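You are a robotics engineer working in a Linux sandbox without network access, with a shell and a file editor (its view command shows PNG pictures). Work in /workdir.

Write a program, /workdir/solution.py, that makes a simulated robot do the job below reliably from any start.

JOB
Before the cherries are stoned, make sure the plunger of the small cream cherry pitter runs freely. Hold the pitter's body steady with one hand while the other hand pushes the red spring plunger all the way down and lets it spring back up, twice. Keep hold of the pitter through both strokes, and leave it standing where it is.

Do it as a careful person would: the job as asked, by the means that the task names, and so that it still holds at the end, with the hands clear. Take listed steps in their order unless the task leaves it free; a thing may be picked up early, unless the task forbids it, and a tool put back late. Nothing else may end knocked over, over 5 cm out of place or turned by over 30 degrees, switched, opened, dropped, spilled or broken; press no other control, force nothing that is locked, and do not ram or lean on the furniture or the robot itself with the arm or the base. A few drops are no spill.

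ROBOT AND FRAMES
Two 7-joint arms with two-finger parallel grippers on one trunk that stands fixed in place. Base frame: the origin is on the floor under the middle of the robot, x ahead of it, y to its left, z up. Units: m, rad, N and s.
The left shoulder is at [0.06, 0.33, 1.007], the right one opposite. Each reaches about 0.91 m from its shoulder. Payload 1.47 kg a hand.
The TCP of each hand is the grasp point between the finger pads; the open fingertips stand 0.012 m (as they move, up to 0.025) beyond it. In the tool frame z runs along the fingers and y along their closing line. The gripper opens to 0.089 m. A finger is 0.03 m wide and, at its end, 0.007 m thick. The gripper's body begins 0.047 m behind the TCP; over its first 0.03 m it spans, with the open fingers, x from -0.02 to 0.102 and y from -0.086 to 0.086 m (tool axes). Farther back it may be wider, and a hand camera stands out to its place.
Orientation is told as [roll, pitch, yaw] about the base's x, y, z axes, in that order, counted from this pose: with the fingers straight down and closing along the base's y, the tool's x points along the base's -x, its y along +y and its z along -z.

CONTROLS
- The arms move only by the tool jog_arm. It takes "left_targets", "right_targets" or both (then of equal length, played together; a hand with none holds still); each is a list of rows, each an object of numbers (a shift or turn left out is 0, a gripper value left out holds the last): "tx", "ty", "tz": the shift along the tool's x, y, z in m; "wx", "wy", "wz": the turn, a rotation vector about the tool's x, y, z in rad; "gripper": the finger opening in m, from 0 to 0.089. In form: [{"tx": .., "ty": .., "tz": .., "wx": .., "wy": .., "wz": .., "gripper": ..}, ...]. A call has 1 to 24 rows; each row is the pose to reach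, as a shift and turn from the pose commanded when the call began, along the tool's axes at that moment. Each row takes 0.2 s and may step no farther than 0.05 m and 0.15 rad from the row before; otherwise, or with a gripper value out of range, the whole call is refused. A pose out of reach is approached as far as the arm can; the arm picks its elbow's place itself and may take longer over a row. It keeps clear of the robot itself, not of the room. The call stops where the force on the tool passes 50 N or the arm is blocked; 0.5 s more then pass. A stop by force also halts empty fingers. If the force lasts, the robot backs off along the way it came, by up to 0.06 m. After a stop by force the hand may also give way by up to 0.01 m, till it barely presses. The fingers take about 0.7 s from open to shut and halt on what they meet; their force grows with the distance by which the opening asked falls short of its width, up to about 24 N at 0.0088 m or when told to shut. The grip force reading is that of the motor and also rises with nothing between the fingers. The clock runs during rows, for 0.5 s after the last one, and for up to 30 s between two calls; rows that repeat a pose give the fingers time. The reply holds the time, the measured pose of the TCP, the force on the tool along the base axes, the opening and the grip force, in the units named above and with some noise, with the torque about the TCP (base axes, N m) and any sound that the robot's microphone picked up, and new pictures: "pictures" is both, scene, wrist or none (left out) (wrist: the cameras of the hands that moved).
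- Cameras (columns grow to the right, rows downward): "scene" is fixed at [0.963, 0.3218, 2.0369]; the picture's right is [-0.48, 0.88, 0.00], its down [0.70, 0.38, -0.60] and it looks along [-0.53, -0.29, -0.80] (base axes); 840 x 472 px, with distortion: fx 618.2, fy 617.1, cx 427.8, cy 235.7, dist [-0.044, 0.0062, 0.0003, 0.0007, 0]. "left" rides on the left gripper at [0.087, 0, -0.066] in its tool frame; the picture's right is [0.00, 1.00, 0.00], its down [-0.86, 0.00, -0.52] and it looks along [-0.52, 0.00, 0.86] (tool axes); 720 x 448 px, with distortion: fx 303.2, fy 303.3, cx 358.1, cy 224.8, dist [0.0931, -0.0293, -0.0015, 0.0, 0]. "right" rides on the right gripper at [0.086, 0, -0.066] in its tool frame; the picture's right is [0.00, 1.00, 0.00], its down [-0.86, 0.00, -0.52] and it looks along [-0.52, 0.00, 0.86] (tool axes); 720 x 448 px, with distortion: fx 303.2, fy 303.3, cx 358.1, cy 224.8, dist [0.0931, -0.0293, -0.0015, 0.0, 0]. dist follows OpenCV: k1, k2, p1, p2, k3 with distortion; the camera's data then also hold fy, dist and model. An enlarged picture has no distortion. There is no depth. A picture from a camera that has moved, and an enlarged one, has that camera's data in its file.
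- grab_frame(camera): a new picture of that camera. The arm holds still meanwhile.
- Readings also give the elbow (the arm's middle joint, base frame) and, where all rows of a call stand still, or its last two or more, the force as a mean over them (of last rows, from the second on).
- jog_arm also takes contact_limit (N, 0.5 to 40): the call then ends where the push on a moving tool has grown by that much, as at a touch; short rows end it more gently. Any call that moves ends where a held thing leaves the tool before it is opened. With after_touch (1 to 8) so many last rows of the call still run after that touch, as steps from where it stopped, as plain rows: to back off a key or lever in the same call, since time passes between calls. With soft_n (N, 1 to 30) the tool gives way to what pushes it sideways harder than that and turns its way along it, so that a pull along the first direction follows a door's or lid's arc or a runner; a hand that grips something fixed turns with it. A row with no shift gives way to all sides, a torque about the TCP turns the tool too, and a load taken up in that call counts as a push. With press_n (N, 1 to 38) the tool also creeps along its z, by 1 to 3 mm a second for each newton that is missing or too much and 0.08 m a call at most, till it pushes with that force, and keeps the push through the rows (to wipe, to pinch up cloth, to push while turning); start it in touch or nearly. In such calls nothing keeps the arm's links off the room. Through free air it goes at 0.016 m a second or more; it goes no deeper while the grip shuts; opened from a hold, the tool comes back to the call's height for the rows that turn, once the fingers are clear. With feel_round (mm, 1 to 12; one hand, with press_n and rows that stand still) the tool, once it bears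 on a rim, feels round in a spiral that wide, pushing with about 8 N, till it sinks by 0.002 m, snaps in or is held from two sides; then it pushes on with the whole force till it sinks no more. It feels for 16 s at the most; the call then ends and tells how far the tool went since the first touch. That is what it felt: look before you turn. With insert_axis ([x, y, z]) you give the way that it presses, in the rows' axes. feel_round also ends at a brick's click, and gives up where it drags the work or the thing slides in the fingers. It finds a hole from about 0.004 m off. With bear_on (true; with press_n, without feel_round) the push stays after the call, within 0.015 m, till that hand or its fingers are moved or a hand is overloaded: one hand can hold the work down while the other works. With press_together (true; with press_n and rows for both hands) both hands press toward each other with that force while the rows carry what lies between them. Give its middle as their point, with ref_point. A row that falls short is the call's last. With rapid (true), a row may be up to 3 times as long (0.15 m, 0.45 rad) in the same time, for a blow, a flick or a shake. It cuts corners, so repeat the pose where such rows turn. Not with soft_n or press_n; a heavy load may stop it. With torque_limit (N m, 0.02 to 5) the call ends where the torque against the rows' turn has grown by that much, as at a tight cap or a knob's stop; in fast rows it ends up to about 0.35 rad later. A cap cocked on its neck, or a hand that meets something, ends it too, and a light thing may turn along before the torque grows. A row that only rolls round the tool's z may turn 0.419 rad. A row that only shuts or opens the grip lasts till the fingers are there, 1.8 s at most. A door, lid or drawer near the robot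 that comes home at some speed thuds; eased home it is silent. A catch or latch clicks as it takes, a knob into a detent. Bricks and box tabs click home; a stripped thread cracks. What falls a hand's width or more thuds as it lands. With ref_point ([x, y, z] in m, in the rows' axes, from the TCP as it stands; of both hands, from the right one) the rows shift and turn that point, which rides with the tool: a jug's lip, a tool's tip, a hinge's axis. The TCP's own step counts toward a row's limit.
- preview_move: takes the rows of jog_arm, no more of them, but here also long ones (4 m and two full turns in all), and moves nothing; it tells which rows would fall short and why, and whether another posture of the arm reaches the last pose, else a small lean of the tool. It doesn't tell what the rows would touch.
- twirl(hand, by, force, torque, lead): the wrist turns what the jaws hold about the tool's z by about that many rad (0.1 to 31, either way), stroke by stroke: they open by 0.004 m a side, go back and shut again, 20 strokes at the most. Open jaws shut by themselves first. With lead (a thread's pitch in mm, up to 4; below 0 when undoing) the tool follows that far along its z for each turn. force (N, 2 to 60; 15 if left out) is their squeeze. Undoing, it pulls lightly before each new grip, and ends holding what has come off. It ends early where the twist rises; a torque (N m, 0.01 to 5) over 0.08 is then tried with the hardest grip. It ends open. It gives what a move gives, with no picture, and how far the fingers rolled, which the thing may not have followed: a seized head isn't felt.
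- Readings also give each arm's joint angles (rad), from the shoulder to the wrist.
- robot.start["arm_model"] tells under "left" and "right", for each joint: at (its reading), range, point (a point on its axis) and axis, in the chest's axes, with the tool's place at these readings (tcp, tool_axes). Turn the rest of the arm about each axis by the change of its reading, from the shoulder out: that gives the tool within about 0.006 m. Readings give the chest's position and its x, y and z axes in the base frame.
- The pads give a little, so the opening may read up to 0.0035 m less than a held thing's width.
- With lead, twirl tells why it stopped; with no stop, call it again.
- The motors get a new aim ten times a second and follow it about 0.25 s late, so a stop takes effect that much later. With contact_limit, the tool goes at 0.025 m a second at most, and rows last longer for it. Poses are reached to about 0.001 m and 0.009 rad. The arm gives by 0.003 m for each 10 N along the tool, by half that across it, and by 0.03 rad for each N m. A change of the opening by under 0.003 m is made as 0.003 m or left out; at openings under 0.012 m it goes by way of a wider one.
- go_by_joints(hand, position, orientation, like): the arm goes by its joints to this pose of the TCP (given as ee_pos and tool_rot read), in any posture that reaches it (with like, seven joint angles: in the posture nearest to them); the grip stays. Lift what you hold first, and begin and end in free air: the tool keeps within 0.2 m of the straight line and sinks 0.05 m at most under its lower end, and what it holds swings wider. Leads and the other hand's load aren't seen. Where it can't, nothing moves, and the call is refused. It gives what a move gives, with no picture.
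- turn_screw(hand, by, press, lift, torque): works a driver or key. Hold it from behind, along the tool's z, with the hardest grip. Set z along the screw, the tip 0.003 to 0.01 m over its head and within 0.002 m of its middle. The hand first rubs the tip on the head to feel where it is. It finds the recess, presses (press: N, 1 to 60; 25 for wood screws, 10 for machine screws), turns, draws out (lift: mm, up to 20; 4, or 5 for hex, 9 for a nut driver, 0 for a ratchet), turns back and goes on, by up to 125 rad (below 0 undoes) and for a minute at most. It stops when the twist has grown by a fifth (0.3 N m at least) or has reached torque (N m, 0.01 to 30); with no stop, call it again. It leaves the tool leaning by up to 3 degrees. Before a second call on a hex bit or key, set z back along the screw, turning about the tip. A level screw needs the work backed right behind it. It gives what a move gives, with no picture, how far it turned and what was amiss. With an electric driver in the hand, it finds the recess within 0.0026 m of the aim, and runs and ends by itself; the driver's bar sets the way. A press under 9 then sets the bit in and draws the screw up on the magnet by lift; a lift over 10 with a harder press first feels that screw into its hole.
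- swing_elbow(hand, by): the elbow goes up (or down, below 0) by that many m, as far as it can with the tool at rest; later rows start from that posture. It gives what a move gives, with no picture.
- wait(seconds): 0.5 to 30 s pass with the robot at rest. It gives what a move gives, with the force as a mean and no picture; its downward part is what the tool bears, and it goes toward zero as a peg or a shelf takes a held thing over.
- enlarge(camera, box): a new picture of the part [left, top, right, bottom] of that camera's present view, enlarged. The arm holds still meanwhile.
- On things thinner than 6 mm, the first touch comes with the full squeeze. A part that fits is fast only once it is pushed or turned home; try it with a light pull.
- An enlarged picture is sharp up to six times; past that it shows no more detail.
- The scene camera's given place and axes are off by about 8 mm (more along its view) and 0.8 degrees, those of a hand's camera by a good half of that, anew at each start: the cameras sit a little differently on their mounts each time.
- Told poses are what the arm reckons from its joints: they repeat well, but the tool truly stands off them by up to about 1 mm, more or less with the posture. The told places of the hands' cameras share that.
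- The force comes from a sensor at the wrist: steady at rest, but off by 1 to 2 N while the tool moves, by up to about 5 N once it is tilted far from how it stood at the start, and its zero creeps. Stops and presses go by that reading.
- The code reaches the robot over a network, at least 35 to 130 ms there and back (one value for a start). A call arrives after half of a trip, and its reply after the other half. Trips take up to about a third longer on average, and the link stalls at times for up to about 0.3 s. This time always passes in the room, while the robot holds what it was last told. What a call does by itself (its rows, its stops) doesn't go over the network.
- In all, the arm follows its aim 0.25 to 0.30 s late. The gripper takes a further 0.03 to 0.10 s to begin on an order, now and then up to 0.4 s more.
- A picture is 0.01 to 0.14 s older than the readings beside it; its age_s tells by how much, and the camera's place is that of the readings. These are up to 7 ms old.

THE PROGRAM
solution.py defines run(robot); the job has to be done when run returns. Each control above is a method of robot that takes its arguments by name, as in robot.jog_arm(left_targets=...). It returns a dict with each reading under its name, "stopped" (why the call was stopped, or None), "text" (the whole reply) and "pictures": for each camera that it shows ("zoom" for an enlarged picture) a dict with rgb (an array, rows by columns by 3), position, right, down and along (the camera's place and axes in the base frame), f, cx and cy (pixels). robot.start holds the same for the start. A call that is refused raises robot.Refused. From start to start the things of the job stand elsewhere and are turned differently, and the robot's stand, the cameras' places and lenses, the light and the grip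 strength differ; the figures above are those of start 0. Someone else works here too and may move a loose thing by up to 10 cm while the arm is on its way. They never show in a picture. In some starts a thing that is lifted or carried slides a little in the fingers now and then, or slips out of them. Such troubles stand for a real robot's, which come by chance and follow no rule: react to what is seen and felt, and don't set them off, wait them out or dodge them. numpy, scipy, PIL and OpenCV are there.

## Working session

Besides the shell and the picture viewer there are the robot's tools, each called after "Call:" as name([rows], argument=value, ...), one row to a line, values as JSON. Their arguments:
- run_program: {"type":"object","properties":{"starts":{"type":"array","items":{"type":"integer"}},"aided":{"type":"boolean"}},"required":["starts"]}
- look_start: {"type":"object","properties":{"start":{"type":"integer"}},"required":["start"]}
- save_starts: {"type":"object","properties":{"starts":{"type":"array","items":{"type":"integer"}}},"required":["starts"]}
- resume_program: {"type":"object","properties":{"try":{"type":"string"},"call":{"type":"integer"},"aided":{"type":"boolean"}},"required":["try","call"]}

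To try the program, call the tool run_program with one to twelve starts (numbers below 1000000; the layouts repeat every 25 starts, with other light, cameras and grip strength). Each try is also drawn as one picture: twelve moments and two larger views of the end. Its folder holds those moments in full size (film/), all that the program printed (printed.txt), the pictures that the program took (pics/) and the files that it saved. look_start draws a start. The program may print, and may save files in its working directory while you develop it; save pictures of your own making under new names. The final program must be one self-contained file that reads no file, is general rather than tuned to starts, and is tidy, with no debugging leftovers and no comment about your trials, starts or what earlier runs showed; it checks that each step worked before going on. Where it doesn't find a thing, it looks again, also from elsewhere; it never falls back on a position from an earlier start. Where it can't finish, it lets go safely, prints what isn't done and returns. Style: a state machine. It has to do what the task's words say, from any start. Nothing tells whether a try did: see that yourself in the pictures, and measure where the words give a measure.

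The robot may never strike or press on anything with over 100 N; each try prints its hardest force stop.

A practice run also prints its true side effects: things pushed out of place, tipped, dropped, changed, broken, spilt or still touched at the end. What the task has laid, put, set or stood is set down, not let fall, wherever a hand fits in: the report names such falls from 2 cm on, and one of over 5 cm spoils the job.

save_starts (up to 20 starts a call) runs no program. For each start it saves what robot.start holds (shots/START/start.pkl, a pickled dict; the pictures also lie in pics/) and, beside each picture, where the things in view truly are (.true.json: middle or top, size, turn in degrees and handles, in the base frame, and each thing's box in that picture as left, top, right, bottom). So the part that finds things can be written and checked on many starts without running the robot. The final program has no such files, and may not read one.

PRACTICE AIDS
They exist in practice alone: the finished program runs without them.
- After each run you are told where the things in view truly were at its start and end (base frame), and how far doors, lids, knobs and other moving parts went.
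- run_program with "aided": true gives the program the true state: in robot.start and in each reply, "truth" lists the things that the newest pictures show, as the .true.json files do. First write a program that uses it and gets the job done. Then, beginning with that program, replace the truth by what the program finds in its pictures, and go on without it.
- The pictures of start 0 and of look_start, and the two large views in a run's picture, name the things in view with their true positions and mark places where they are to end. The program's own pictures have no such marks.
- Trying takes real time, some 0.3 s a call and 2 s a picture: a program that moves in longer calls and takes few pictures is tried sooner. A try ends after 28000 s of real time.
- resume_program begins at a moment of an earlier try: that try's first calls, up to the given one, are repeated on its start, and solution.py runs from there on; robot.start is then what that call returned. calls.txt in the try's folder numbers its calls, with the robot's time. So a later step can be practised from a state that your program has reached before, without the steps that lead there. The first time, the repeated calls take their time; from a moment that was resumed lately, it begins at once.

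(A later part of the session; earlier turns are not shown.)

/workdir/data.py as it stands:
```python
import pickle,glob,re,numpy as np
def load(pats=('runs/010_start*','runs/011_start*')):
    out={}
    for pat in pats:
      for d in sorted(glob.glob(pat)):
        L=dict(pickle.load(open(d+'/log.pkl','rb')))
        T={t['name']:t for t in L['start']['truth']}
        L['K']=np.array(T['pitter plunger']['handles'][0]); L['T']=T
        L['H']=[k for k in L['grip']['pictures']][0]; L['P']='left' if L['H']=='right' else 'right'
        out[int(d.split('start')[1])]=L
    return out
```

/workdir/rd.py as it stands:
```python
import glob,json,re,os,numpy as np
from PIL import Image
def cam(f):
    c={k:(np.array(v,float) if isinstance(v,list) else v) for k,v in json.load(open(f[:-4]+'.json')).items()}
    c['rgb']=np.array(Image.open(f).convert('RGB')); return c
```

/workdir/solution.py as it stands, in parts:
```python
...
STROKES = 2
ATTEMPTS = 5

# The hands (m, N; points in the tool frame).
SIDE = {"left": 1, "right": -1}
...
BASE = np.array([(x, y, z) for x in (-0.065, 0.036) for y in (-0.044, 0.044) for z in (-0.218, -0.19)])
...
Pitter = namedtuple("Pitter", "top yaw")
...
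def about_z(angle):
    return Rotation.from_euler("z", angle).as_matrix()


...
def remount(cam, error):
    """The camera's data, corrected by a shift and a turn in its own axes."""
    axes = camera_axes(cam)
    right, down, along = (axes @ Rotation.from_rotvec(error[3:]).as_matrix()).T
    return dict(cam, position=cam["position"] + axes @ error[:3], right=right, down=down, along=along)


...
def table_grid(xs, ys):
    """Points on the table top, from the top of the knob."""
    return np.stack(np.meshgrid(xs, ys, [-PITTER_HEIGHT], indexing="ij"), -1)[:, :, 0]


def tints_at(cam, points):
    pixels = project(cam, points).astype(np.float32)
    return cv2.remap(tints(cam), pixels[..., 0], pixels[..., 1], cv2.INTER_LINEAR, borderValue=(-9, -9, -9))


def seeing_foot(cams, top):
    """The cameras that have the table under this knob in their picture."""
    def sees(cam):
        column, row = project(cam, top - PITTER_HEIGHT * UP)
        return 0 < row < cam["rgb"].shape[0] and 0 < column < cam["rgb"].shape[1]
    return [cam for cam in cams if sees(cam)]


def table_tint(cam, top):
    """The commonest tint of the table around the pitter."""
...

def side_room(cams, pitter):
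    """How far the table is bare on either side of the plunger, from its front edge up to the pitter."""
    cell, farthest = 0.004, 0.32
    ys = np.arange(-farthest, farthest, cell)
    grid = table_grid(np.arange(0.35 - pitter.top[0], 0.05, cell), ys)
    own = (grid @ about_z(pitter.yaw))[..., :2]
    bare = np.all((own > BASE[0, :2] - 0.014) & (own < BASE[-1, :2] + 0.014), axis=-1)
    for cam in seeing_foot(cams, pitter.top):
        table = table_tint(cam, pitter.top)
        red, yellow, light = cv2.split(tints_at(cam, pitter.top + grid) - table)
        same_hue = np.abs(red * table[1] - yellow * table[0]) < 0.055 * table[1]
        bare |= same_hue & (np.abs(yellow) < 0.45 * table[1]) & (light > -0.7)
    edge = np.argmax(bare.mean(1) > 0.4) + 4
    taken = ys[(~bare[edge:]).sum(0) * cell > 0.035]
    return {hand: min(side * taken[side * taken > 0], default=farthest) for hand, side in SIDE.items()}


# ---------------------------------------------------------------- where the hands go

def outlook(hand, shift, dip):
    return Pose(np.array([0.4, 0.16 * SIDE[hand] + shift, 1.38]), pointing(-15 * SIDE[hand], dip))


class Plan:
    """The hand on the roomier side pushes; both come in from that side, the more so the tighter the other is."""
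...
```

View /workdir/view/s.png

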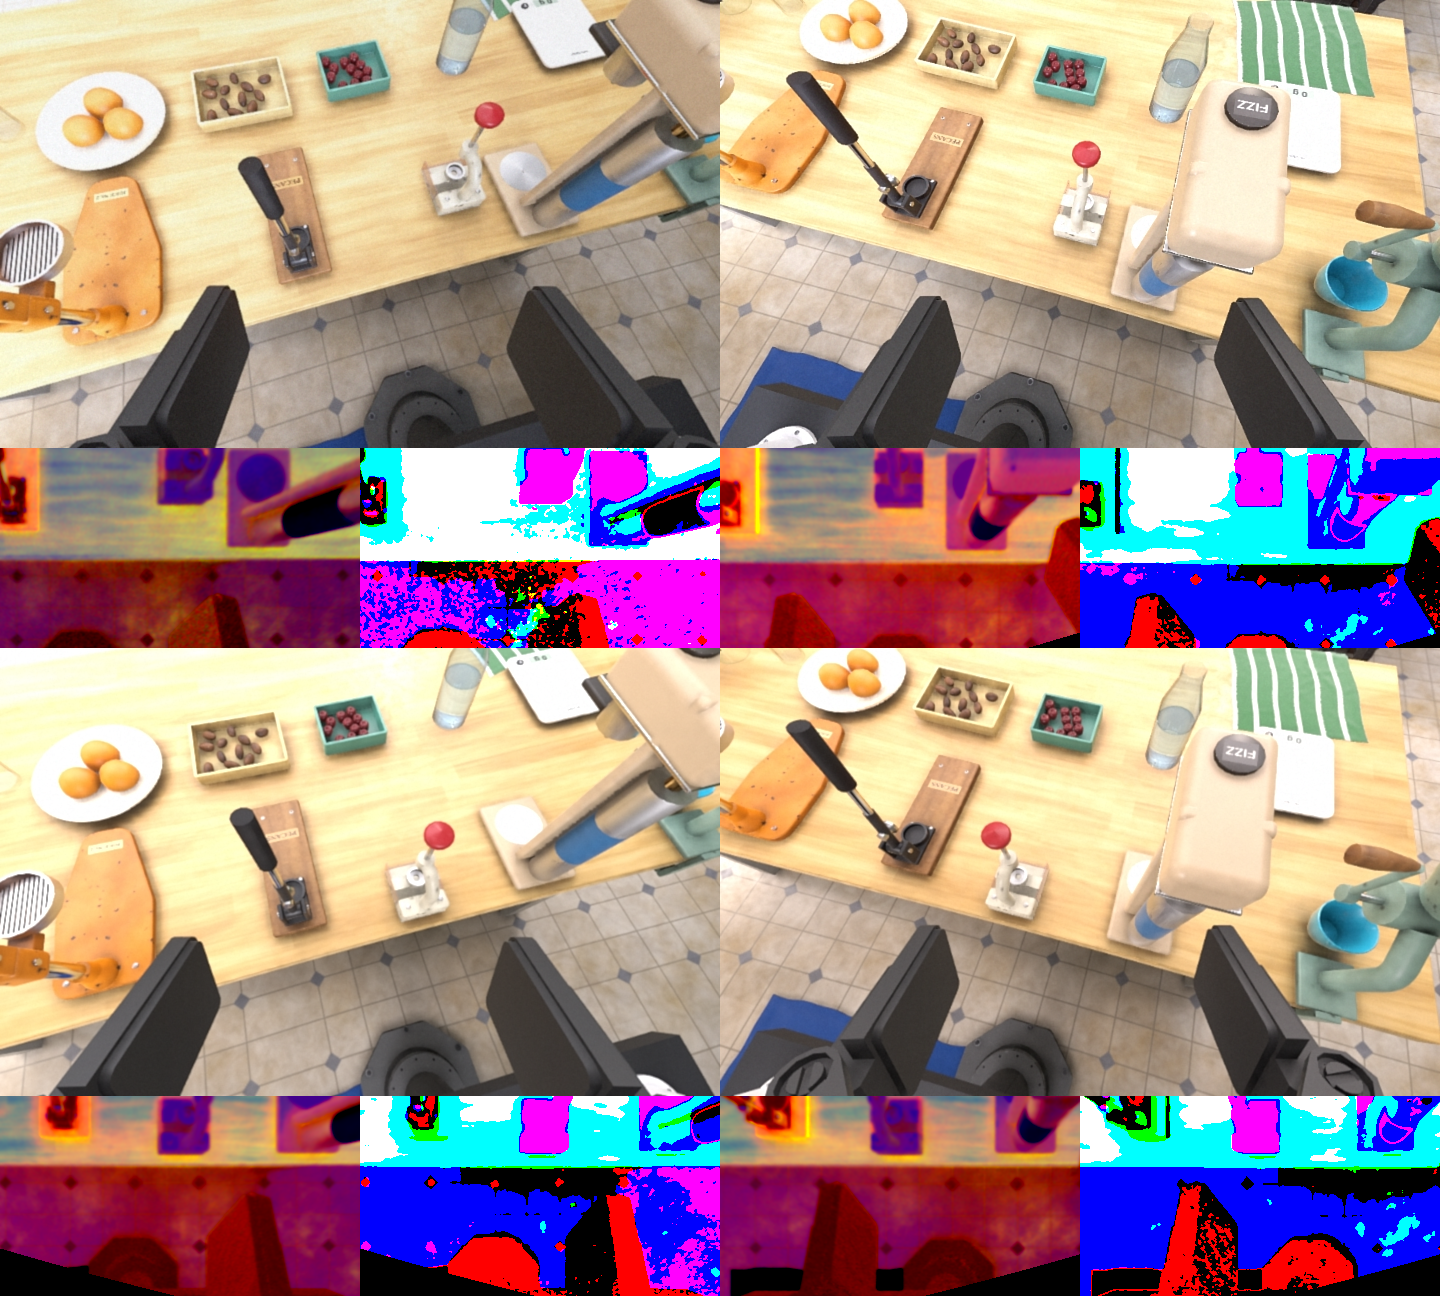

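```bash
cd /workdir && python3 - <<'E'
s=open('solution.py').read()
a=s.index('def side_room('); b=s.index('# ---------------------------------------------------------------- where the hands go')
s=s[:a]+'''def side_room(cams, pitter):
    """How far it is from the plunger to the first thing on either side, from the table's edge up to the pitter."""
    cell = 0.004
    across = np.arange(0, 0.32, cell)
    along = np.arange(0.35 - pitter.top[0], 0.05, cell)
    grid = table_grid(along, np.r_[-across[:0:-1], across])
    own = (grid @ about_z(pitter.yaw))[..., :2]
    own = np.all((own > BASE[0, :2] - 0.014) & (own < BASE[-1, :2] + 0.014), axis=-1)
    wood, edges = [], []
    for cam in seeing_foot(cams, pitter.top):
        view = cv2.blur(tints_at(cam, pitter.top + grid), (1, 5))
        wood.append(view[..., 1] > 0.6 * table_tint(cam, pitter.top)[1])
        change = np.roll(view, -1, axis=1) - np.roll(view, 1, axis=1)
        edges.append((norm(change / EDGE, axis=-1) > 1) & ~own)
    front = np.argmax(np.mean(wood, (0, 2)) > 0.45) + 5
    room = {}
    for hand, side in SIDE.items():
        outward = np.array(edges)[:, front:, len(across) - 1::side]
        free = np.where(outward, across, across[-1]).min(2).max(0)
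        room[hand] = np.sort(free)[:8].max(initial=0)
    return room


'''+s[b:]
s=s.replace("ATTEMPTS = 5\n","ATTEMPTS = 5\nEDGE=[.06,.06,.25]\n")
open('solution.py','w').write(s)
E
cat > t13.py <<'E'
from rd import *; import solution as so, pickle, cv2, sys
from data import load
np.set_printoptions(precision=0,suppress=True,linewidth=220)
def gaps(n):
    T={}
    for f in glob.glob('shots/%d/pics/*.true.json'%(125+n%25)):
        J=json.load(open(f)); J=J if isinstance(J,list) else J.get('things',J)
        T.update({t['name']:t for t in J})
    y=T['pitter plunger']['centre'][1]; sy=T['seltzer maker']['centre'][1]
    return np.array([sy+.48-y-.05,y-sy-.056])
S=pickle.load(open('set.pkl','rb')); V=[]
for d,e in S.items(): V.append((e['n'],e['K'],[so.remount(cam(f),e['M']['left' if 'left' in f else 'right']) for f in e['fs'][2:4]]))
E=pickle.load(open('E.pkl','rb'))
for n,L in load().items(): V.append((n,L['K'],[so.remount(L['survey']['pictures'][h],E[n,h]) for h in so.SIDE]))
rng=np.random.default_rng(0)
def spoil(c,gain,cast,noise):
    lin=(c['rgb']/255.)**2.2*gain*np.exp(rng.normal(0,cast,3)); return dict(c,rgb=np.clip(lin**(1/2.2)*255+rng.normal(0,noise,lin.shape),0,255).astype(np.uint8))
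if __name__=='__main__':
  sets={'plain':[(n,K,cs) for n,K,cs in V],'bright':[(n,K,[spoil(c,1.5,.05,1) for c in cs]) for n,K,cs in V],'dark':[(n,K,[spoil(c,.35,.08,4) for c in cs]) for n,K,cs in V]}
  for EDGE in ([.03,.03,.12],[.04,.04,.16],[.05,.05,.2],[.06,.06,.25],[.08,.08,.3]):
    so.EDGE=EDGE
    for k,W in sets.items():
        err=np.array([np.array(list(so.side_room(cs,so.Pitter(K,0.)).values()))-np.minimum(gaps(n),.316) for n,K,cs in W])*1000
        print(EDGE,k,err.mean(0),err.min(0),err.max(0),[(W[i][0],err[i]) for i in np.where(np.abs(err).max(1)>25)[0]][:6])
E
python3 t13.py
```

```text
[0.03, 0.03, 0.12] plain [-16. -57.] [-120. -250.] [ -4. -10.] [(127, array([-12., -54.])), (134, array([-17., -37.])), (135, array([ -11., -227.])), (138, array([ -12., -250.])), (125, array([ -12., -134.])), (132, array([-15., -35.]))]
[0.03, 0.03, 0.12] bright [-46. -85.] [-236. -255.] [ -6. -11.] [(126, array([-220.,  -34.])), (127, array([ -12., -134.])), (129, array([ -12., -242.])), (134, array([-21., -37.])), (135, array([ -27., -227.])), (138, array([ -12., -250.]))]
[0.03, 0.03, 0.12] dark [-147. -145.] [-279. -300.] [-12. -34.] [(145, array([-264.,  -38.])), (126, array([-236.,  -34.])), (127, array([-168., -142.])), (128, array([-116., -134.])), (129, array([ -32., -262.])), (130, array([-116., -134.]))]
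[0.04, 0.04, 0.16] plain [-10. -22.] [ -20. -134.] [-4. -6.] [(134, array([-13., -37.])), (133, array([ -12., -134.])), (2, array([ -12., -134.])), (21, array([ -16., -134.]))]
[0.04, 0.04, 0.16] bright [-32. -52.] [-236. -255.] [-6. -7.] [(126, array([-220.,  -34.])), (127, array([  -8., -134.])), (134, array([-13., -37.])), (135, array([ -19., -227.])), (138, array([  -8., -250.])), (133, array([ -12., -134.]))]
[0.04, 0.04, 0.16] dark [ -90. -100.] [-227. -245.] [-6. -6.] [(145, array([-212.,  -14.])), (127, array([-120.,  -74.])), (128, array([ -92., -122.])), (129, array([ -12., -158.])), (130, array([ -68., -130.])), (131, array([-175.,  -19.]))]
[0.05, 0.05, 0.2] plain [ -6. -13.] [ -13. -134.] [ 0. -6.] [(133, array([  -8., -134.]))]
[0.05, 0.05, 0.2] bright [-24. -36.] [-236. -251.] [-2. -6.] [(126, array([-24., -34.])), (127, array([  -4., -134.])), (135, array([ -15., -223.])), (138, array([  -8., -250.])), (141, array([-120., -134.])), (146, array([-120.,  -18.]))]
[0.05, 0.05, 0.2] dark [-27. -33.] [-195. -213.] [ 0. -6.] [(127, array([-120.,  -10.])), (128, array([ -8., -34.])), (134, array([-149.,  -37.])), (132, array([-171.,  -11.])), (133, array([  -8., -134.])), (139, array([-15., -35.]))]
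[0.06, 0.06, 0.25] plain [-4. -9.] [-10. -15.] [ 0. -6.] []
[0.06, 0.06, 0.25] bright [-13. -23.] [-120. -250.] [-1. -6.] [(126, array([-24., -34.])), (127, array([  -4., -134.])), (138, array([  -4., -250.])), (141, array([-120., -134.])), (146, array([-120.,  -10.]))]
[0.06, 0.06, 0.25] dark [ -6. -14.] [ -15. -134.] [ 0. -6.] [(133, array([  -8., -134.])), (21, array([ -8., -26.]))]
[0.08, 0.08, 0.3] plain [-3. -8.] [ -8. -15.] [17.  0.] []
[0.08, 0.08, 0.3] bright [ -5. -12.] [ -16. -134.] [17.  0.] [(126, array([-12., -34.])), (141, array([ -12., -134.]))]
[0.08, 0.08, 0.3] dark [-3. -8.] [ -8. -15.] [4. 0.] []
```

```bash
cd /workdir; cat solution.py
```

```text
"""Try the plunger of the cherry pitter.

One hand holds the pitter by its post. The other pushes the red knob down to its stop with closed
fingertips and lets it spring back, twice. The hand cameras find the pitter and watch the knob.
"""
from collections import namedtuple
from enum import Enum, auto

import cv2
import numpy as np
from numpy.linalg import norm
from scipy.ndimage import map_coordinates
from scipy.optimize import least_squares, minimize
from scipy.spatial.transform import Rotation

STROKES = 2
ATTEMPTS = 5
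EDGE=[.06,.06,.25]

# The hands (m, N; points in the tool frame).
SIDE = {"left": 1, "right": -1}
UP = np.array([0.0, 0.0, 1.0])
FINGERS_DOWN = np.diag([-1.0, 1.0, -1.0])
FINGERTIP_EDGE = np.array([-0.015, 0.0, 0.025])
WIDE_OPEN = 0.089
AROUND_POST = 0.05
TOUCH_FORCE = 6.0
MOST_PUSH = 40.0

# The pitter (m; points from the top of its raised knob, x from the post toward the plunger).
CIRCLE = np.array([(np.cos(a), np.sin(a)) for a in np.linspace(0, 2 * np.pi, 36, endpoint=False)])
KNOB_RADIUS = 0.0204
KNOB_MIDDLE = np.array([0.0, 0.0, -0.012])
KNOB_PROFILE = [(0, -0.001), (0.0184, -0.008), (KNOB_RADIUS, -0.0117), (0.0187, -0.0192)]
KNOB = np.vstack([np.c_[radius * CIRCLE, np.full(len(CIRCLE), z)] for radius, z in KNOB_PROFILE])
BASE = np.array([(x, y, z) for x in (-0.065, 0.036) for y in (-0.044, 0.044) for z in (-0.218, -0.19)])
ARCH = np.array([(-0.052, 0, -0.19), (-0.052, 0, -0.135), (-0.04, 0, -0.112), (-0.02, 0, -0.1), (0, 0, -0.095)])
GRIP_POINT = np.array([-0.052, 0.0, -0.154])
POST_WIDTH = 0.022
PITTER_HEIGHT = 0.222
TRAVEL = 0.066

# The space in which a knob can be worked, and the outlooks over it (sideways shift in m, dip in degrees).
WORKSPACE = np.array([(0.4, -0.45, 1.0), (0.9, 0.45, 1.25)])
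OUTLOOKS = [(0.0, 38), (0.1, 32), (-0.1, 32), (0.0, 50)]

Pose = namedtuple("Pose", "place turn")
Sighting = namedtuple("Sighting", "top weight cover")
Pitter = namedtuple("Pitter", "top yaw")


class Trouble(Exception):
    """A step did not work."""


# ---------------------------------------------------------------- geometry

def about_z(angle):
    return Rotation.from_euler("z", angle).as_matrix()


def pointing(heading, dip):
    """Tool axes for fingers that point along a heading and dip below the level (degrees), camera on top."""
    return Rotation.from_euler("zyz", [180, dip - 90, heading], degrees=True).as_matrix() @ FINGERS_DOWN


def twist(start, goal):
    """Shift and turn from one pose to another, in the tool axes of the first."""
    return np.r_[start.turn.T @ (goal.place - start.place), Rotation.from_matrix(start.turn.T @ goal.turn).as_rotvec()]


def in_workspace(point, slack=0.0):
    return np.all(point > WORKSPACE[0] - slack) and np.all(point < WORKSPACE[1] + slack)


def project(cam, points):
    offset = points - cam["position"]
    depth = np.maximum(offset @ cam["along"], 1e-3)
    x, y = offset @ cam["right"] / depth, offset @ cam["down"] / depth
    k1, k2, p1, p2, k3 = cam["dist"]
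    r2 = np.minimum(x * x + y * y, 2.5)
    gain = 1 + r2 * (k1 + r2 * (k2 + r2 * k3))
    u = x * gain + 2 * p1 * x * y + p2 * (r2 + 2 * x * x)
    v = y * gain + p1 * (r2 + 2 * y * y) + 2 * p2 * x * y
    return np.stack([cam["cx"] + cam["f"] * u, cam["cy"] + cam["fy"] * v], -1)


def ray(cam, pixel):
    lens = np.array([[cam["f"], 0, cam["cx"]], [0, cam["fy"], cam["cy"]], [0, 0, 1]])
    x, y = cv2.undistortPoints(np.array([[pixel]], float), lens, np.array(cam["dist"], float))[0, 0]
    way = cam["along"] + x * cam["right"] + y * cam["down"]
    return way / norm(way)


def camera_axes(cam):
    return np.c_[cam["right"], cam["down"], cam["along"]]


def remount(cam, error):
    """The camera's data, corrected by a shift and a turn in its own axes."""
    axes = camera_axes(cam)
    right, down, along = (axes @ Rotation.from_rotvec(error[3:]).as_matrix()).T
    return dict(cam, position=cam["position"] + axes @ error[:3], right=right, down=down, along=along)


def smooth(cam, sigma):
    return cv2.GaussianBlur(cam["rgb"].astype(np.float32), (0, 0), sigma)


def sample(image, pixels):
    return map_coordinates(image, [pixels[..., 1], pixels[..., 0]], order=1, mode="nearest")


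# ---------------------------------------------------------------- the cameras' mounts

def finger_outline(opening, margin):
    """Points just inside and just outside the open fingers' outline, in the tool frame."""
    y = opening / 2
    edges = [((0.013, y, 0.0115), (-0.011, y, 0.0115), (0, 0, 2.5), 14),
             ((-0.015, y, 0.008), (-0.015, y, -0.012), (-2.5, 0, 0), 12),
             ((0.015, y + 0.003, 0.0125), (0.015, y + 0.006, 0.0125), (0, 0, 1), 8),
             ((0.015, y + 0.007, 0.011), (0.015, y + 0.007, 0.002), (0, 1, 0), 10)]
    lines = [(np.linspace(start, end, count), margin * np.array(outward)) for start, end, outward, count in edges]
    return [np.vstack([(line + sign * step) * [1, side, 1] for line, step in lines for side in (1, -1)])
            for sign in (-1, 1)]


def mount_error(cams, tool, opening):
    """How a hand camera truly sits, from where its dark, open fingers show; the last picture is from this tool pose."""
    cam = cams[-1]
    greys = [np.log(smooth(picture, 1.0).mean(2) + 8) for picture in cams]

    def contrast(view, margin, shift=0.0):
        inner, outer = (project(view, p @ tool.turn.T + tool.place - shift) for p in finger_outline(opening, margin))
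        return np.mean([np.tanh(2 * (sample(grey, outer) - sample(grey, inner))).mean(-1) for grey in greys], 0)

    steps = np.linspace(-0.015, 0.015, 21)
    shifts = np.stack(np.meshgrid(steps, steps, steps), -1).reshape(-1, 3)
    spread = np.repeat([0.004, 0.005], 3)
    first = np.r_[shifts[contrast(cam, 0.0012, (shifts @ camera_axes(cam).T)[:, None]).argmax()], 0, 0, 0] / spread
    fit = minimize(lambda e: 0.002 * e[3:] @ e[3:] - contrast(remount(cam, e * spread), 0.0005), first, method="Nelder-Mead",
                   options={"initial_simplex": first + 0.3 * np.eye(7, 6, -1), "xatol": 0.01, "fatol": 1e-4})
    return fit.x * spread if -fit.fun > 0.25 else np.zeros(6)


# ---------------------------------------------------------------- finding the knob

def red_patches(red, light):
    """Guesses at the middle and radius of round things in the red patches, whole or in part."""
    mask = cv2.morphologyEx(np.uint8(red > 0.28 * light + 6), cv2.MORPH_OPEN, np.ones((3, 3), np.uint8))
    for outline in cv2.findContours(mask, cv2.RETR_EXTERNAL, cv2.CHAIN_APPROX_NONE)[0]:
        if cv2.contourArea(outline) > 120:
            for shape in (cv2.convexHull(outline), outline):
                filled = cv2.drawContours(np.zeros_like(mask), [shape], 0, 1, cv2.FILLED)
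                _, radius, _, middle = cv2.minMaxLoc(cv2.distanceTransform(filled, cv2.DIST_L2, 5))
                yield middle, radius


def knob_radii(cam, top, middle):
    """The distances from a pixel, in all directions, to the outline of a knob with its top at this place."""
    extent = ((project(cam, top + KNOB) - middle) @ CIRCLE.T).max(0)
    return (extent / np.maximum(CIRCLE @ CIRCLE.T, 1e-6)).min(1)


def fit_knob(cam, red, top):
    """Draw the knob's outline onto the edges where red ends. Gives its top and the share of it that has such an edge."""
    for leeway in (0.35, 0.2, 0.12):
        middle = project(cam, top + KNOB_MIDDLE)
        rings = knob_radii(cam, top, middle)[:, None] * np.linspace(1 - leeway, 1 + leeway, 41)
        pixels = middle + rings[..., None] * CIRCLE[:, None]
        fall = sample(red, pixels - CIRCLE[:, None]) - sample(red, pixels + CIRCLE[:, None])
        edge = rings[np.arange(len(CIRCLE)), fall.argmax(1)]
        fit = least_squares(lambda place: knob_radii(cam, place, middle) - edge, top,
                            loss="cauchy", f_scale=0.1 * leeway * edge.mean() + 0.2, x_scale=0.001, max_nfev=20)
        top = fit.x
    inside = np.median(sample(red, middle + 0.6 * edge[:, None] * CIRCLE))
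    return top, np.mean((np.abs(fit.fun) < 0.6 + 0.02 * edge) & (fall.max(1) > 0.15 * inside))


def find_knobs(cam):
    """Red things with the knob's outline. A sighting weighs much across its ray and little along it."""
    r, g, b = cv2.split(smooth(cam, 0.8))
    red = r - 2 * g + np.minimum(b, 1.15 * g)
    found = []
    for middle, radius in red_patches(red, r):
        way = ray(cam, middle)
        depth = KNOB_RADIUS * (0.55 + 0.45 * abs(way[2])) * cam["f"] / radius
        guess = cam["position"] + way / (way @ cam["along"]) * depth - KNOB_MIDDLE
        if not in_workspace(guess, slack=0.15):
            continue
        top, cover = fit_knob(cam, red, guess)
        if cover > 0.7 and in_workspace(top):
            distance, along = norm(top - cam["position"]), np.outer(way, way)
            weight = (np.eye(3) - along) / (0.006 * distance) ** 2 + along / (0.1 * distance ** 2) ** 2
            found.append(Sighting(top, weight, cover))
    return sorted(found, key=lambda sighting: -sighting.cover)


# ---------------------------------------------------------------- finding the body and the room beside it

def tints(cam):
    """Redness, yellowness and lightness of each pixel, as logarithms."""
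    r, g, b = cv2.split(np.log(smooth(cam, 1.0) + 4))
    return np.dstack([r - g, g - b, g])


def table_grid(xs, ys):
    """Points on the table top, from the top of the knob."""
    return np.stack(np.meshgrid(xs, ys, [-PITTER_HEIGHT], indexing="ij"), -1)[:, :, 0]


def tints_at(cam, points):
    pixels = project(cam, points).astype(np.float32)
    return cv2.remap(tints(cam), pixels[..., 0], pixels[..., 1], cv2.INTER_LINEAR, borderValue=(-9, -9, -9))


def seeing_foot(cams, top):
    """The cameras that have the table under this knob in their picture."""
    def sees(cam):
        column, row = project(cam, top - PITTER_HEIGHT * UP)
        return 0 < row < cam["rgb"].shape[0] and 0 < column < cam["rgb"].shape[1]
    return [cam for cam in cams if sees(cam)]


def table_tint(cam, top):
    """The commonest tint of the table around the pitter."""
    patch = tints_at(cam, top + table_grid(np.arange(-0.06, 0.12, 0.004), np.arange(-0.2, 0.2, 0.004))).reshape(-1, 3)
    patch = patch[patch[:, 2] > 0]
    tint = np.median(patch, 0)
    for _ in range(5):
        tint = np.median(patch[norm((patch - tint) / [0.08, 0.12, 0.5], axis=1).argsort()[:len(patch) // 3]], 0)
    return tint


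def body_mask(cam, pitter):
    base, arch = (np.int32(16 * project(cam, pitter.top + part @ about_z(pitter.yaw).T)) for part in (BASE, ARCH))
    width = POST_WIDTH * cam["f"] / norm(pitter.top + ARCH[2] - cam["position"])
    mask = np.zeros(cam["rgb"].shape[:2], np.uint8)
    cv2.fillConvexPoly(mask, cv2.convexHull(base), 255, cv2.LINE_AA, 4)
    return cv2.polylines(mask, [arch], False, 255, max(1, round(width)), cv2.LINE_AA, 4)


def fit_body(cams, top):
    """The pitter under this knob, turned so that it covers what is paler than the table; None if it doesn't."""
    cams = seeing_foot(cams, top)
    if not cams:
        return None
    pales = [np.clip((table_tint(cam, top)[1] - tints(cam)[..., 1] - 0.1) / 0.06, -1, 1) for cam in cams]

    def match(yaw):
        masks = [body_mask(cam, Pitter(top, yaw)) for cam in cams]
        return np.mean([(pale * mask).sum() / max(mask.sum(), 1) for pale, mask in zip(pales, masks)])

    yaw = max(np.radians(np.arange(-180, 180, 6)), key=match)
    yaw = max(yaw + np.radians(np.arange(-5, 6)), key=match)
    return Pitter(top, yaw) if match(yaw) > 0.5 else None


def find_pitter(cams):
    """A red knob over a cream body, from two cameras; a knob that both see comes first."""
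    first, second = (find_knobs(cam) for cam in cams)
    groups = [[a, b] for a in first for b in second if norm(a.top - b.top) < 0.06] + [[a] for a in first + second]
    for group in sorted(groups, key=lambda group: -sum(a.cover for a in group)):
        top = np.linalg.solve(sum(a.weight for a in group), sum(a.weight @ a.top for a in group))
        pitter = fit_body(cams, top)
        if pitter:
            return pitter
    return None


def side_room(cams, pitter):
    """How far it is from the plunger to the first thing on either side, from the table's edge up to the pitter."""
    cell = 0.004
    across = np.arange(0, 0.32, cell)
    along = np.arange(0.35 - pitter.top[0], 0.05, cell)
    grid = table_grid(along, np.r_[-across[:0:-1], across])
    own = (grid @ about_z(pitter.yaw))[..., :2]
    own = np.all((own > BASE[0, :2] - 0.014) & (own < BASE[-1, :2] + 0.014), axis=-1)
    wood, edges = [], []
    for cam in seeing_foot(cams, pitter.top):
        view = cv2.blur(tints_at(cam, pitter.top + grid), (1, 5))
        wood.append(view[..., 1] > 0.6 * table_tint(cam, pitter.top)[1])
        change = np.roll(view, -1, axis=1) - np.roll(view, 1, axis=1)
        edges.append((norm(change / EDGE, axis=-1) > 1) & ~own)
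    front = np.argmax(np.mean(wood, (0, 2)) > 0.45) + 5
    room = {}
    for hand, side in SIDE.items():
        outward = np.array(edges)[:, front:, len(across) - 1::side]
        free = np.where(outward, across, across[-1]).min(2).max(0)
        room[hand] = np.sort(free)[:8].max(initial=0)
    return room


# ---------------------------------------------------------------- where the hands go

def outlook(hand, shift, dip):
    return Pose(np.array([0.4, 0.16 * SIDE[hand] + shift, 1.38]), pointing(-15 * SIDE[hand], dip))


class Plan:
    """The hand on the roomier side pushes; both come in from that side, the more so the tighter the other is."""

    def __init__(self, pitter, room):
        self.pitter = pitter
        self.pusher, self.holder = ("left", "right") if room["left"] + 0.04 > room["right"] else ("right", "left")
        inward, yaw = -SIDE[self.pusher], np.degrees(pitter.yaw)
        heading = np.clip(inward * np.interp(room[self.holder], [0.05, 0.07, 0.15], [22, 13, 6]), yaw - 50, yaw + 50)
        if abs(heading) > 30:
            raise Trouble("the pitter's post faces away from the robot")
        self.ahead = pointing(heading, 0)[:, 2]
        self.hold_turn = pointing(heading, 12)
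        self.push_turn = pointing(inward * np.interp(room[self.pusher], [0.1, 0.19, 0.28], [10, 17, 35]), 48)

    def at_post(self, back=0.0, above=0.0):
        """The holder's pose with the post between its pads, or short of that."""
        post = self.pitter.top + about_z(self.pitter.yaw) @ GRIP_POINT
        return Pose(post - 0.008 * self.hold_turn[:, 2] - back * self.ahead + above * UP, self.hold_turn)

    def entry(self):
        """The holder's pose in front of the table, in line with the post."""
        return self.at_post(max(0.11, (self.at_post().place[0] - 0.38) / self.ahead[0]), 0.2)

    def at_knob(self, back=0.0, above=0.0):
        """The pusher's pose with the edge of its closed fingertips on the knob, or short of that."""
        return Pose(self.pitter.top + above * UP - self.push_turn @ (FINGERTIP_EDGE + [0, 0, back]), self.push_turn)


# ---------------------------------------------------------------- the robot

class Hands:
    """Checked moves, corrected pictures, and the way back for each hand."""

    def __init__(self, robot):
        self.robot = robot
        self.reading = dict(robot.start)
        self.mount = {hand: np.zeros(6) for hand in SIDE}
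        self.trail = {hand: [] for hand in SIDE}

    def call(self, control, **arguments):
        try:
            reply = getattr(self.robot, control)(**arguments)
        except self.robot.Refused as refusal:
            raise Trouble(f"{control} was refused: {refusal}") from refusal
        self.reading.update(reply)
        if reply.get("stopped"):
            raise Trouble(f"{control} was stopped: {reply['stopped']}")
        return reply

    def pose(self, hand):
        turn = Rotation.from_euler("xyz", self.reading[hand + "_tool_rot"]).as_matrix() @ FINGERS_DOWN
        return Pose(np.array(self.reading[hand + "_ee_pos"], float), turn)

    def opening(self, hand):
        return self.reading[hand + "_grip_width"]

    def lift_force(self, hand):
        return self.reading[hand + "_wrist_force"][2]

    def calibrate(self, hand):
        cams = [reply["pictures"][hand] for reply in (self.robot.start, self.call("grab_frame", camera=hand))]
        self.mount[hand] = mount_error(cams, self.pose(hand), self.opening(hand))

    def look(self, hand):
        return remount(self.call("grab_frame", camera=hand)["pictures"][hand], self.mount[hand])

    def jog(self, twists, step=0.04, **options):
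        count = max(1, *(int(np.ceil(max(norm(t[:3]) / step, norm(t[3:]) / 0.135))) for t in twists.values()))
        rows = {hand + "_targets": [dict(zip(("tx", "ty", "tz", "wx", "wy", "wz"), (t * k / count).tolist()))
                                    for k in range(1, count + 1)] for hand, t in twists.items()}
        self.call("jog_arm", pictures="none", **rows, **options)

    def sink(self, hand, depth):
        """Aim a hand lower by this much, slowly, whether it can follow or not."""
        self.jog({hand: np.r_[self.pose(hand).turn.T @ (-depth * UP), 0, 0, 0]}, step=0.011)

    def move(self, goals, **options):
        """Go in straight lines to these poses, and make sure that they are reached."""
        for _ in range(2):
            self.jog({hand: twist(self.pose(hand), goal) for hand, goal in goals.items()}, **options)
            misses = [twist(self.pose(hand), goal) for hand, goal in goals.items()]
            if all(norm(miss[:3]) < 0.004 and norm(miss[3:]) < 0.05 for miss in misses):
                return
        raise Trouble(f"the {' or '.join(goals)} hand falls short of its goal")

    def mark(self, hand):
        self.trail[hand].append(self.pose(hand))

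    def advance(self, hand, goal, **options):
        self.mark(hand)
        self.move({hand: goal}, **options)

    def retrace(self, hand, keep=0):
        """Go back through a hand's marked poses, all but the first few."""
        while len(self.trail[hand]) > keep:
            self.move({hand: self.trail[hand][-1]})
            self.trail[hand].pop()

    def fingers(self, hand, *openings):
        self.call("jog_arm", pictures="none", **{hand + "_targets": [{"gripper": opening} for opening in openings]})

    def set_opening(self, hand, opening):
        """Bring free fingers to this opening, and make sure that they are there."""
        for _ in range(2):
            if abs(self.opening(hand) - opening) > 0.004:
                self.fingers(hand, opening, opening)
        if abs(self.opening(hand) - opening) > 0.004:
            raise Trouble(f"the {hand} fingers don't reach their opening")


# ---------------------------------------------------------------- the job

class State(Enum):
    UNFOLD = auto()
    SURVEY = auto()
    APPROACH = auto()
    REACH = auto()
    GRIP = auto()
    PUSH = auto()
    LET_UP = auto()
    RELEASE = auto()
    INSPECT = auto()
    RETREAT = auto()
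    END = auto()


class Job:
    """Each state is the method of its name, which checks its step and returns the next state."""

    def __init__(self, robot):
        self.hands = Hands(robot)
        self.plan = None
        self.knob_free = None
        self.knob_held = None
        self.strokes = 0
        self.setbacks = 0
        self.in_place = False
        self.hands_clear = True

    def run(self):
        state = State.UNFOLD
        while state is not State.END:
            try:
                state = getattr(self, state.name.lower())()
            except Trouble as trouble:
                print(f"{state.name}: {trouble}.")
                state = self.recover(state)
        self.report()

    def recover(self, state):
        """After trouble the hands let go and back out; the job begins anew while attempts are left."""
        self.setbacks += 1
        if state in (State.UNFOLD, State.SURVEY):
            return state if self.setbacks < ATTEMPTS else State.END
        if self.setbacks > ATTEMPTS + 2:
            return State.END
        return State.RETREAT if state in (State.INSPECT, State.RETREAT) else State.RELEASE

    def report(self):
        if self.strokes < STROKES:
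            print(f"Not done: the plunger didn't make {STROKES} full strokes in one hold.")
        elif not self.in_place:
            print("Not done: the strokes are made, but the pitter wasn't seen standing free in its place.")
        elif self.hands_clear:
            print("Done: the plunger runs freely and the pitter stands where it stood.")
        if not self.hands_clear:
            print("Not done: the hands couldn't be drawn clear.")

    def see_knob(self):
        """The knob's top by the pusher's camera, from its waiting place or else from a little farther off."""
        hands, pusher = self.hands, self.plan.pusher
        waiting, marks = hands.pose(pusher), len(hands.trail[pusher])
        knobs = find_knobs(hands.look(pusher))
        for shift in ([0, 0, 0.04], [-0.05, 0, 0.04]):
            if not knobs:
                hands.advance(pusher, Pose(waiting.place + shift, waiting.turn))
                knobs = find_knobs(hands.look(pusher))
        hands.retrace(pusher, keep=marks)
        if not knobs:
            raise Trouble("the knob isn't in sight")
        return min((knob.top for knob in knobs), key=lambda top: norm(top - self.plan.pitter.top))

    def check_hold(self):
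        opening = self.hands.opening(self.plan.holder)
        if abs(opening - POST_WIDTH) > 0.005:
            raise Trouble(f"the post isn't held, the opening is {opening:.3f} m")

    def unfold(self):
        """Roll both hands over, each its own way round, so that the cameras look out over the table."""
        self.hands.move({hand: Pose(np.array([0.3, 0.22 * side, 1.32]), pointing(-90 * side, 90))
                         for hand, side in SIDE.items()})
        self.hands.move({hand: outlook(hand, *OUTLOOKS[0]) for hand in SIDE})
        for hand in SIDE:
            self.hands.call("swing_elbow", hand=hand, by=0.1)
            self.hands.set_opening(hand, WIDE_OPEN)
            self.hands.calibrate(hand)
        return State.SURVEY

    def survey(self):
        """Find the pitter and the room beside it, from one outlook after another."""
        self.strokes = 0
        for hand in SIDE:
            self.hands.set_opening(hand, WIDE_OPEN)
        for shift, dip in OUTLOOKS:
            self.hands.move({hand: outlook(hand, shift, dip) for hand in SIDE})
            cams = [self.hands.look(hand) for hand in SIDE]
            pitter = find_pitter(cams)
            if pitter:
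                self.plan = Plan(pitter, side_room(cams, pitter))
                return State.APPROACH
        raise Trouble("the pitter isn't in sight")

    def approach(self):
        """Bring the pusher over the knob and the holder behind the pitter, and measure again from there."""
        hands, plan = self.hands, self.plan
        self.hands_clear = False
        hands.move({plan.holder: plan.entry()})
        hands.call("swing_elbow", hand=plan.holder, by=0.2)
        hands.advance(plan.pusher, plan.at_knob(back=0.12, above=0.03))
        hands.advance(plan.holder, plan.at_post(back=0.11, above=0.11), contact_limit=TOUCH_FORCE)
        self.knob_free = self.see_knob()
        pitter = find_pitter([hands.look(plan.pusher), hands.look(plan.holder)])
        if not pitter or norm(pitter.top - plan.pitter.top) > 0.025 or abs(pitter.yaw - plan.pitter.yaw) > 0.3:
            raise Trouble("the pitter isn't where it was seen")
        plan.pitter = pitter
        x, y, z = pitter.top
        print(f"The knob is at ({x:.3f}, {y:.3f}, {z:.3f}); the {plan.holder} hand holds, the {plan.pusher} one pushes.")
        return State.REACH

    def reach(self):
        """Slip the holder's open fingers round the post, seeing to it that the pitter stays put."""
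        hands, plan = self.hands, self.plan
        hands.set_opening(plan.holder, AROUND_POST)
        for goal in (plan.at_post(back=0.055, above=0.01), plan.at_post()):
            hands.advance(plan.holder, goal, contact_limit=TOUCH_FORCE)
            moved = norm((self.see_knob() - self.knob_free)[:2])
            if moved > 0.005:
                raise Trouble(f"the pitter has moved by {moved:.3f} m")
        return State.GRIP

    def grip(self):
        """Close on the post little by little, and see where that leaves the knob."""
        hands, plan = self.hands, self.plan
        hands.fingers(plan.holder, 0.04, 0.033, 0.027, 0.022, 0.016, 0.01, 0.0, 0.0)
        hands.set_opening(plan.pusher, 0.0)
        self.check_hold()
        self.knob_held = self.see_knob()
        shift = self.knob_held - self.knob_free
        if norm(shift) > 0.015:
            raise Trouble(f"the grip has moved the knob by {norm(shift):.3f} m")
        plan.pitter = Pitter(plan.pitter.top + shift * [1, 1, 0], plan.pitter.yaw)
        return State.PUSH

    def push(self):
        """Push the knob down by its travel, then on in small steps until the hand has twice failed to follow."""
        hands, plan, pusher = self.hands, self.plan, self.plan.pusher
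        clearance, nudge, tolerance = 0.012, 0.004, 0.01
        hands.advance(pusher, plan.at_knob(above=clearance))
        hands.mark(pusher)
        free_force = hands.lift_force(pusher)

        def press(by):
            hands.sink(pusher, by)
            self.check_hold()
            return plan.at_knob().place[2] - hands.pose(pusher).place[2], hands.lift_force(pusher) - free_force

        depth, force = press(clearance + TRAVEL)
        stalls = 0
        while stalls < 2 and force < MOST_PUSH and depth < TRAVEL + tolerance:
            before = depth
            depth, force = press(nudge)
            stalls = stalls + 1 if depth - before < 0.35 * nudge else 0
        if abs(depth - TRAVEL) >= tolerance:
            raise Trouble(f"the push ended {depth:.3f} m down, which isn't the end of the plunger's travel")
        print(f"Stroke {self.strokes + 1}: the knob stops {depth:.3f} m down, under {force:.0f} N.")
        return State.LET_UP

    def let_up(self):
        """Lift the fingertips off the knob and see that the spring brings it all the way up."""
        self.hands.retrace(self.plan.pusher, keep=1)
        short = norm(self.see_knob() - self.knob_held)
        if short > 0.008:
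            self.hands.call("wait", seconds=2)
            short = norm(self.see_knob() - self.knob_held)
        if short > 0.008:
            raise Trouble(f"the knob stays {short:.3f} m from its raised place")
        self.check_hold()
        self.strokes += 1
        print(f"Stroke {self.strokes}: the knob has sprung back up.")
        return State.PUSH if self.strokes < STROKES else State.RELEASE

    def release(self):
        """Take the pusher off the knob, then let go of the post and back out."""
        hands, plan = self.hands, self.plan
        try:
            hands.retrace(plan.pusher, keep=1)
        finally:
            if hands.opening(plan.holder) < AROUND_POST - 0.004:
                hands.fingers(plan.holder, 0.03, 0.04, AROUND_POST)
                hands.set_opening(plan.holder, AROUND_POST)
        hands.retrace(plan.holder, keep=1)
        return State.INSPECT if self.strokes == STROKES else State.RETREAT

    def inspect(self):
        """A knob at its old place and height means that the pitter stands upright where it stood."""
        self.in_place = norm(self.see_knob() - self.knob_free) < 0.015
        return State.RETREAT

    def retreat(self):
        """Bring both hands well clear of the things on the table."""
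        self.hands.retrace(self.plan.holder)
        self.hands.retrace(self.plan.pusher)
        self.hands_clear = True
        return State.END if self.strokes == STROKES or self.setbacks >= ATTEMPTS else State.SURVEY


def run(robot):
    Job(robot).run()
```

```bash
cd /workdir; cat t13.py; cat t11.py; ls; ls runs | tail -40
```

```text
from rd import *; import solution as so, pickle, cv2, sys
from data import load
np.set_printoptions(precision=0,suppress=True,linewidth=220)
def gaps(n):
    T={}
    for f in glob.glob('shots/%d/pics/*.true.json'%(125+n%25)):
        J=json.load(open(f)); J=J if isinstance(J,list) else J.get('things',J)
        T.update({t['name']:t for t in J})
    y=T['pitter plunger']['centre'][1]; sy=T['seltzer maker']['centre'][1]
    return np.array([sy+.48-y-.05,y-sy-.056])
S=pickle.load(open('set.pkl','rb')); V=[]
for d,e in S.items(): V.append((e['n'],e['K'],[so.remount(cam(f),e['M']['left' if 'left' in f else 'right']) for f in e['fs'][2:4]]))
E=pickle.load(open('E.pkl','rb'))
for n,L in load().items(): V.append((n,L['K'],[so.remount(L['survey']['pictures'][h],E[n,h]) for h in so.SIDE]))
rng=np.random.default_rng(0)
def spoil(c,gain,cast,noise):
    lin=(c['rgb']/255.)**2.2*gain*np.exp(rng.normal(0,cast,3)); return dict(c,rgb=np.clip(lin**(1/2.2)*255+rng.normal(0,noise,lin.shape),0,255).astype(np.uint8))
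if __name__=='__main__':
  sets={'plain':[(n,K,cs) for n,K,cs in V],'bright':[(n,K,[spoil(c,1.5,.05,1) for c in cs]) for n,K,cs in V],'dark':[(n,K,[spoil(c,.35,.08,4) for c in cs]) for n,K,cs in V]}
  for EDGE in ([.03,.03,.12],[.04,.04,.16],[.05,.05,.2],[.06,.06,.25],[.08,.08,.3]):
    so.EDGE=EDGE
    for k,W in sets.items():
        err=np.array([np.array(list(so.side_room(cs,so.Pitter(K,0.)).values()))-np.minimum(gaps(n),.316) for n,K,cs in W])*1000
        print(EDGE,k,err.mean(0),err.min(0),err.max(0),[(W[i][0],err[i]) for i in np.where(np.abs(err).max(1)>25)[0]][:6])
from rd import *; import solution as so, pickle, time, sys
np.set_printoptions(precision=1,suppress=True,linewidth=220)
S=pickle.load(open('set.pkl','rb')); res={}
for d,e in S.items():
    cs=[so.remount(cam(f),e['M']['left' if 'left' in f else 'right']) for f in e['fs'][2:7]]
    stand=[c for c in cs[2:] if c['position'][2]<1.3][0]
    p=so.find_pitter(cs[:2]); q=so.find_pitter([cs[2],stand]); g=so.side_room(cs[:2],p)
    print(e['n'],(p.top-e['K'])*1000,round(np.degrees(p.yaw)),'|',(q.top-e['K'])*1000,round(np.degrees(q.yaw)),np.array(list(g.values()))*1000,round(sum(g.values())*1000))
    res.setdefault('s',[]).append((p.top-e['K'])*1000); res.setdefault('c',[]).append((q.top-e['K'])*1000)
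for k,v in res.items(): print(k,np.mean(v,0),np.std(v,0))
E.pkl
aided1.py
clear.py
common.py
data.py
explore_base.py
kin.py
mkset.py
mont.py
pics
rd.py
runs
scan.py
scan2.py
set.pkl
shots
show.py
solution.py
start0
t1.py
t10.py
t11.py
t12.py
t13.py
t2.py
t3.py
t4.py
t5.py
t6.py
t7.py
t8.py
t9.py
v1.py
view
vis.py
vis2.py
010_start0
010_start19
010_start2
010_start20
011_start10
011_start11
011_start15
011_start18
011_start21
011_start4
011_start7
011_start8
012_start101
012_start118
012_start120
013_start145
014_start126
014_start127
014_start128
014_start129
014_start130
014_start131
014_start134
014_start135
014_start137
014_start138
014_start143
014_start144
015_start125
015_start132
015_start133
015_start136
015_start139
015_start140
015_start141
015_start142
015_start146
015_start147
015_start148
015_start149
```

```bash
cd /workdir; cat > t14.py <<'EOF'
exec(open('t13.py').read().split("if __name__")[0])
sets={'plain':[(n,K,cs) for n,K,cs in V],'bright':[(n,K,[spoil(c,1.5,.05,1) for c in cs]) for n,K,cs in V],'dark':[(n,K,[spoil(c,.35,.08,4) for c in cs]) for n,K,cs in V]}
for EDGE in ([.08,.08,.3],[.09,.09,.35],[.1,.1,.4],[.08,.08,.4],[.12,.12,.5]):
    so.EDGE=EDGE
    for k,W in sets.items():
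        err=np.array([np.array(list(so.side_room(cs,so.Pitter(K,0.)).values()))-np.minimum(gaps(n),.316) for n,K,cs in W])*1000
        print(EDGE,k,err.mean(0),err.min(0),err.max(0),[(W[i][0],err[i]) for i in np.where(np.abs(err).max(1)>25)[0]][:6])
EOF
python3 t14.py
```

```text
[0.08, 0.08, 0.3] plain [-3. -8.] [ -8. -15.] [17.  0.] []
[0.08, 0.08, 0.3] bright [ -5. -12.] [ -16. -134.] [17.  0.] [(126, array([-12., -34.])), (141, array([ -12., -134.]))]
[0.08, 0.08, 0.3] dark [-3. -8.] [ -8. -15.] [4. 0.] []
[0.09, 0.09, 0.35] plain [-1. -8.] [ -8. -15.] [18.  0.] []
[0.09, 0.09, 0.35] bright [ -3. -12.] [ -12. -134.] [22.  0.] [(141, array([ -12., -134.]))]
[0.09, 0.09, 0.35] dark [-1. -7.] [ -8. -15.] [18.  0.] []
[0.1, 0.1, 0.4] plain [ 2. -7.] [ -8. -11.] [24.  0.] []
[0.1, 0.1, 0.4] bright [-1. -8.] [-12. -15.] [22.  0.] []
[0.1, 0.1, 0.4] dark [ 1. -7.] [ -8. -14.] [24.  0.] []
[0.08, 0.08, 0.4] plain [-2. -8.] [ -8. -15.] [17.  0.] []
[0.08, 0.08, 0.4] bright [ -4. -12.] [ -16. -134.] [17.  0.] [(126, array([-12., -30.])), (141, array([ -12., -134.]))]
[0.08, 0.08, 0.4] dark [-2. -8.] [ -8. -15.] [17.  0.] []
[0.12, 0.12, 0.5] plain [11. -6.] [ -4. -11.] [24.  0.] []
[0.12, 0.12, 0.5] bright [ 6. -7.] [-11. -14.] [24.  0.] []
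[0.12, 0.12, 0.5] dark [ 7. -6.] [ -8. -11.] [24.  0.] []
```

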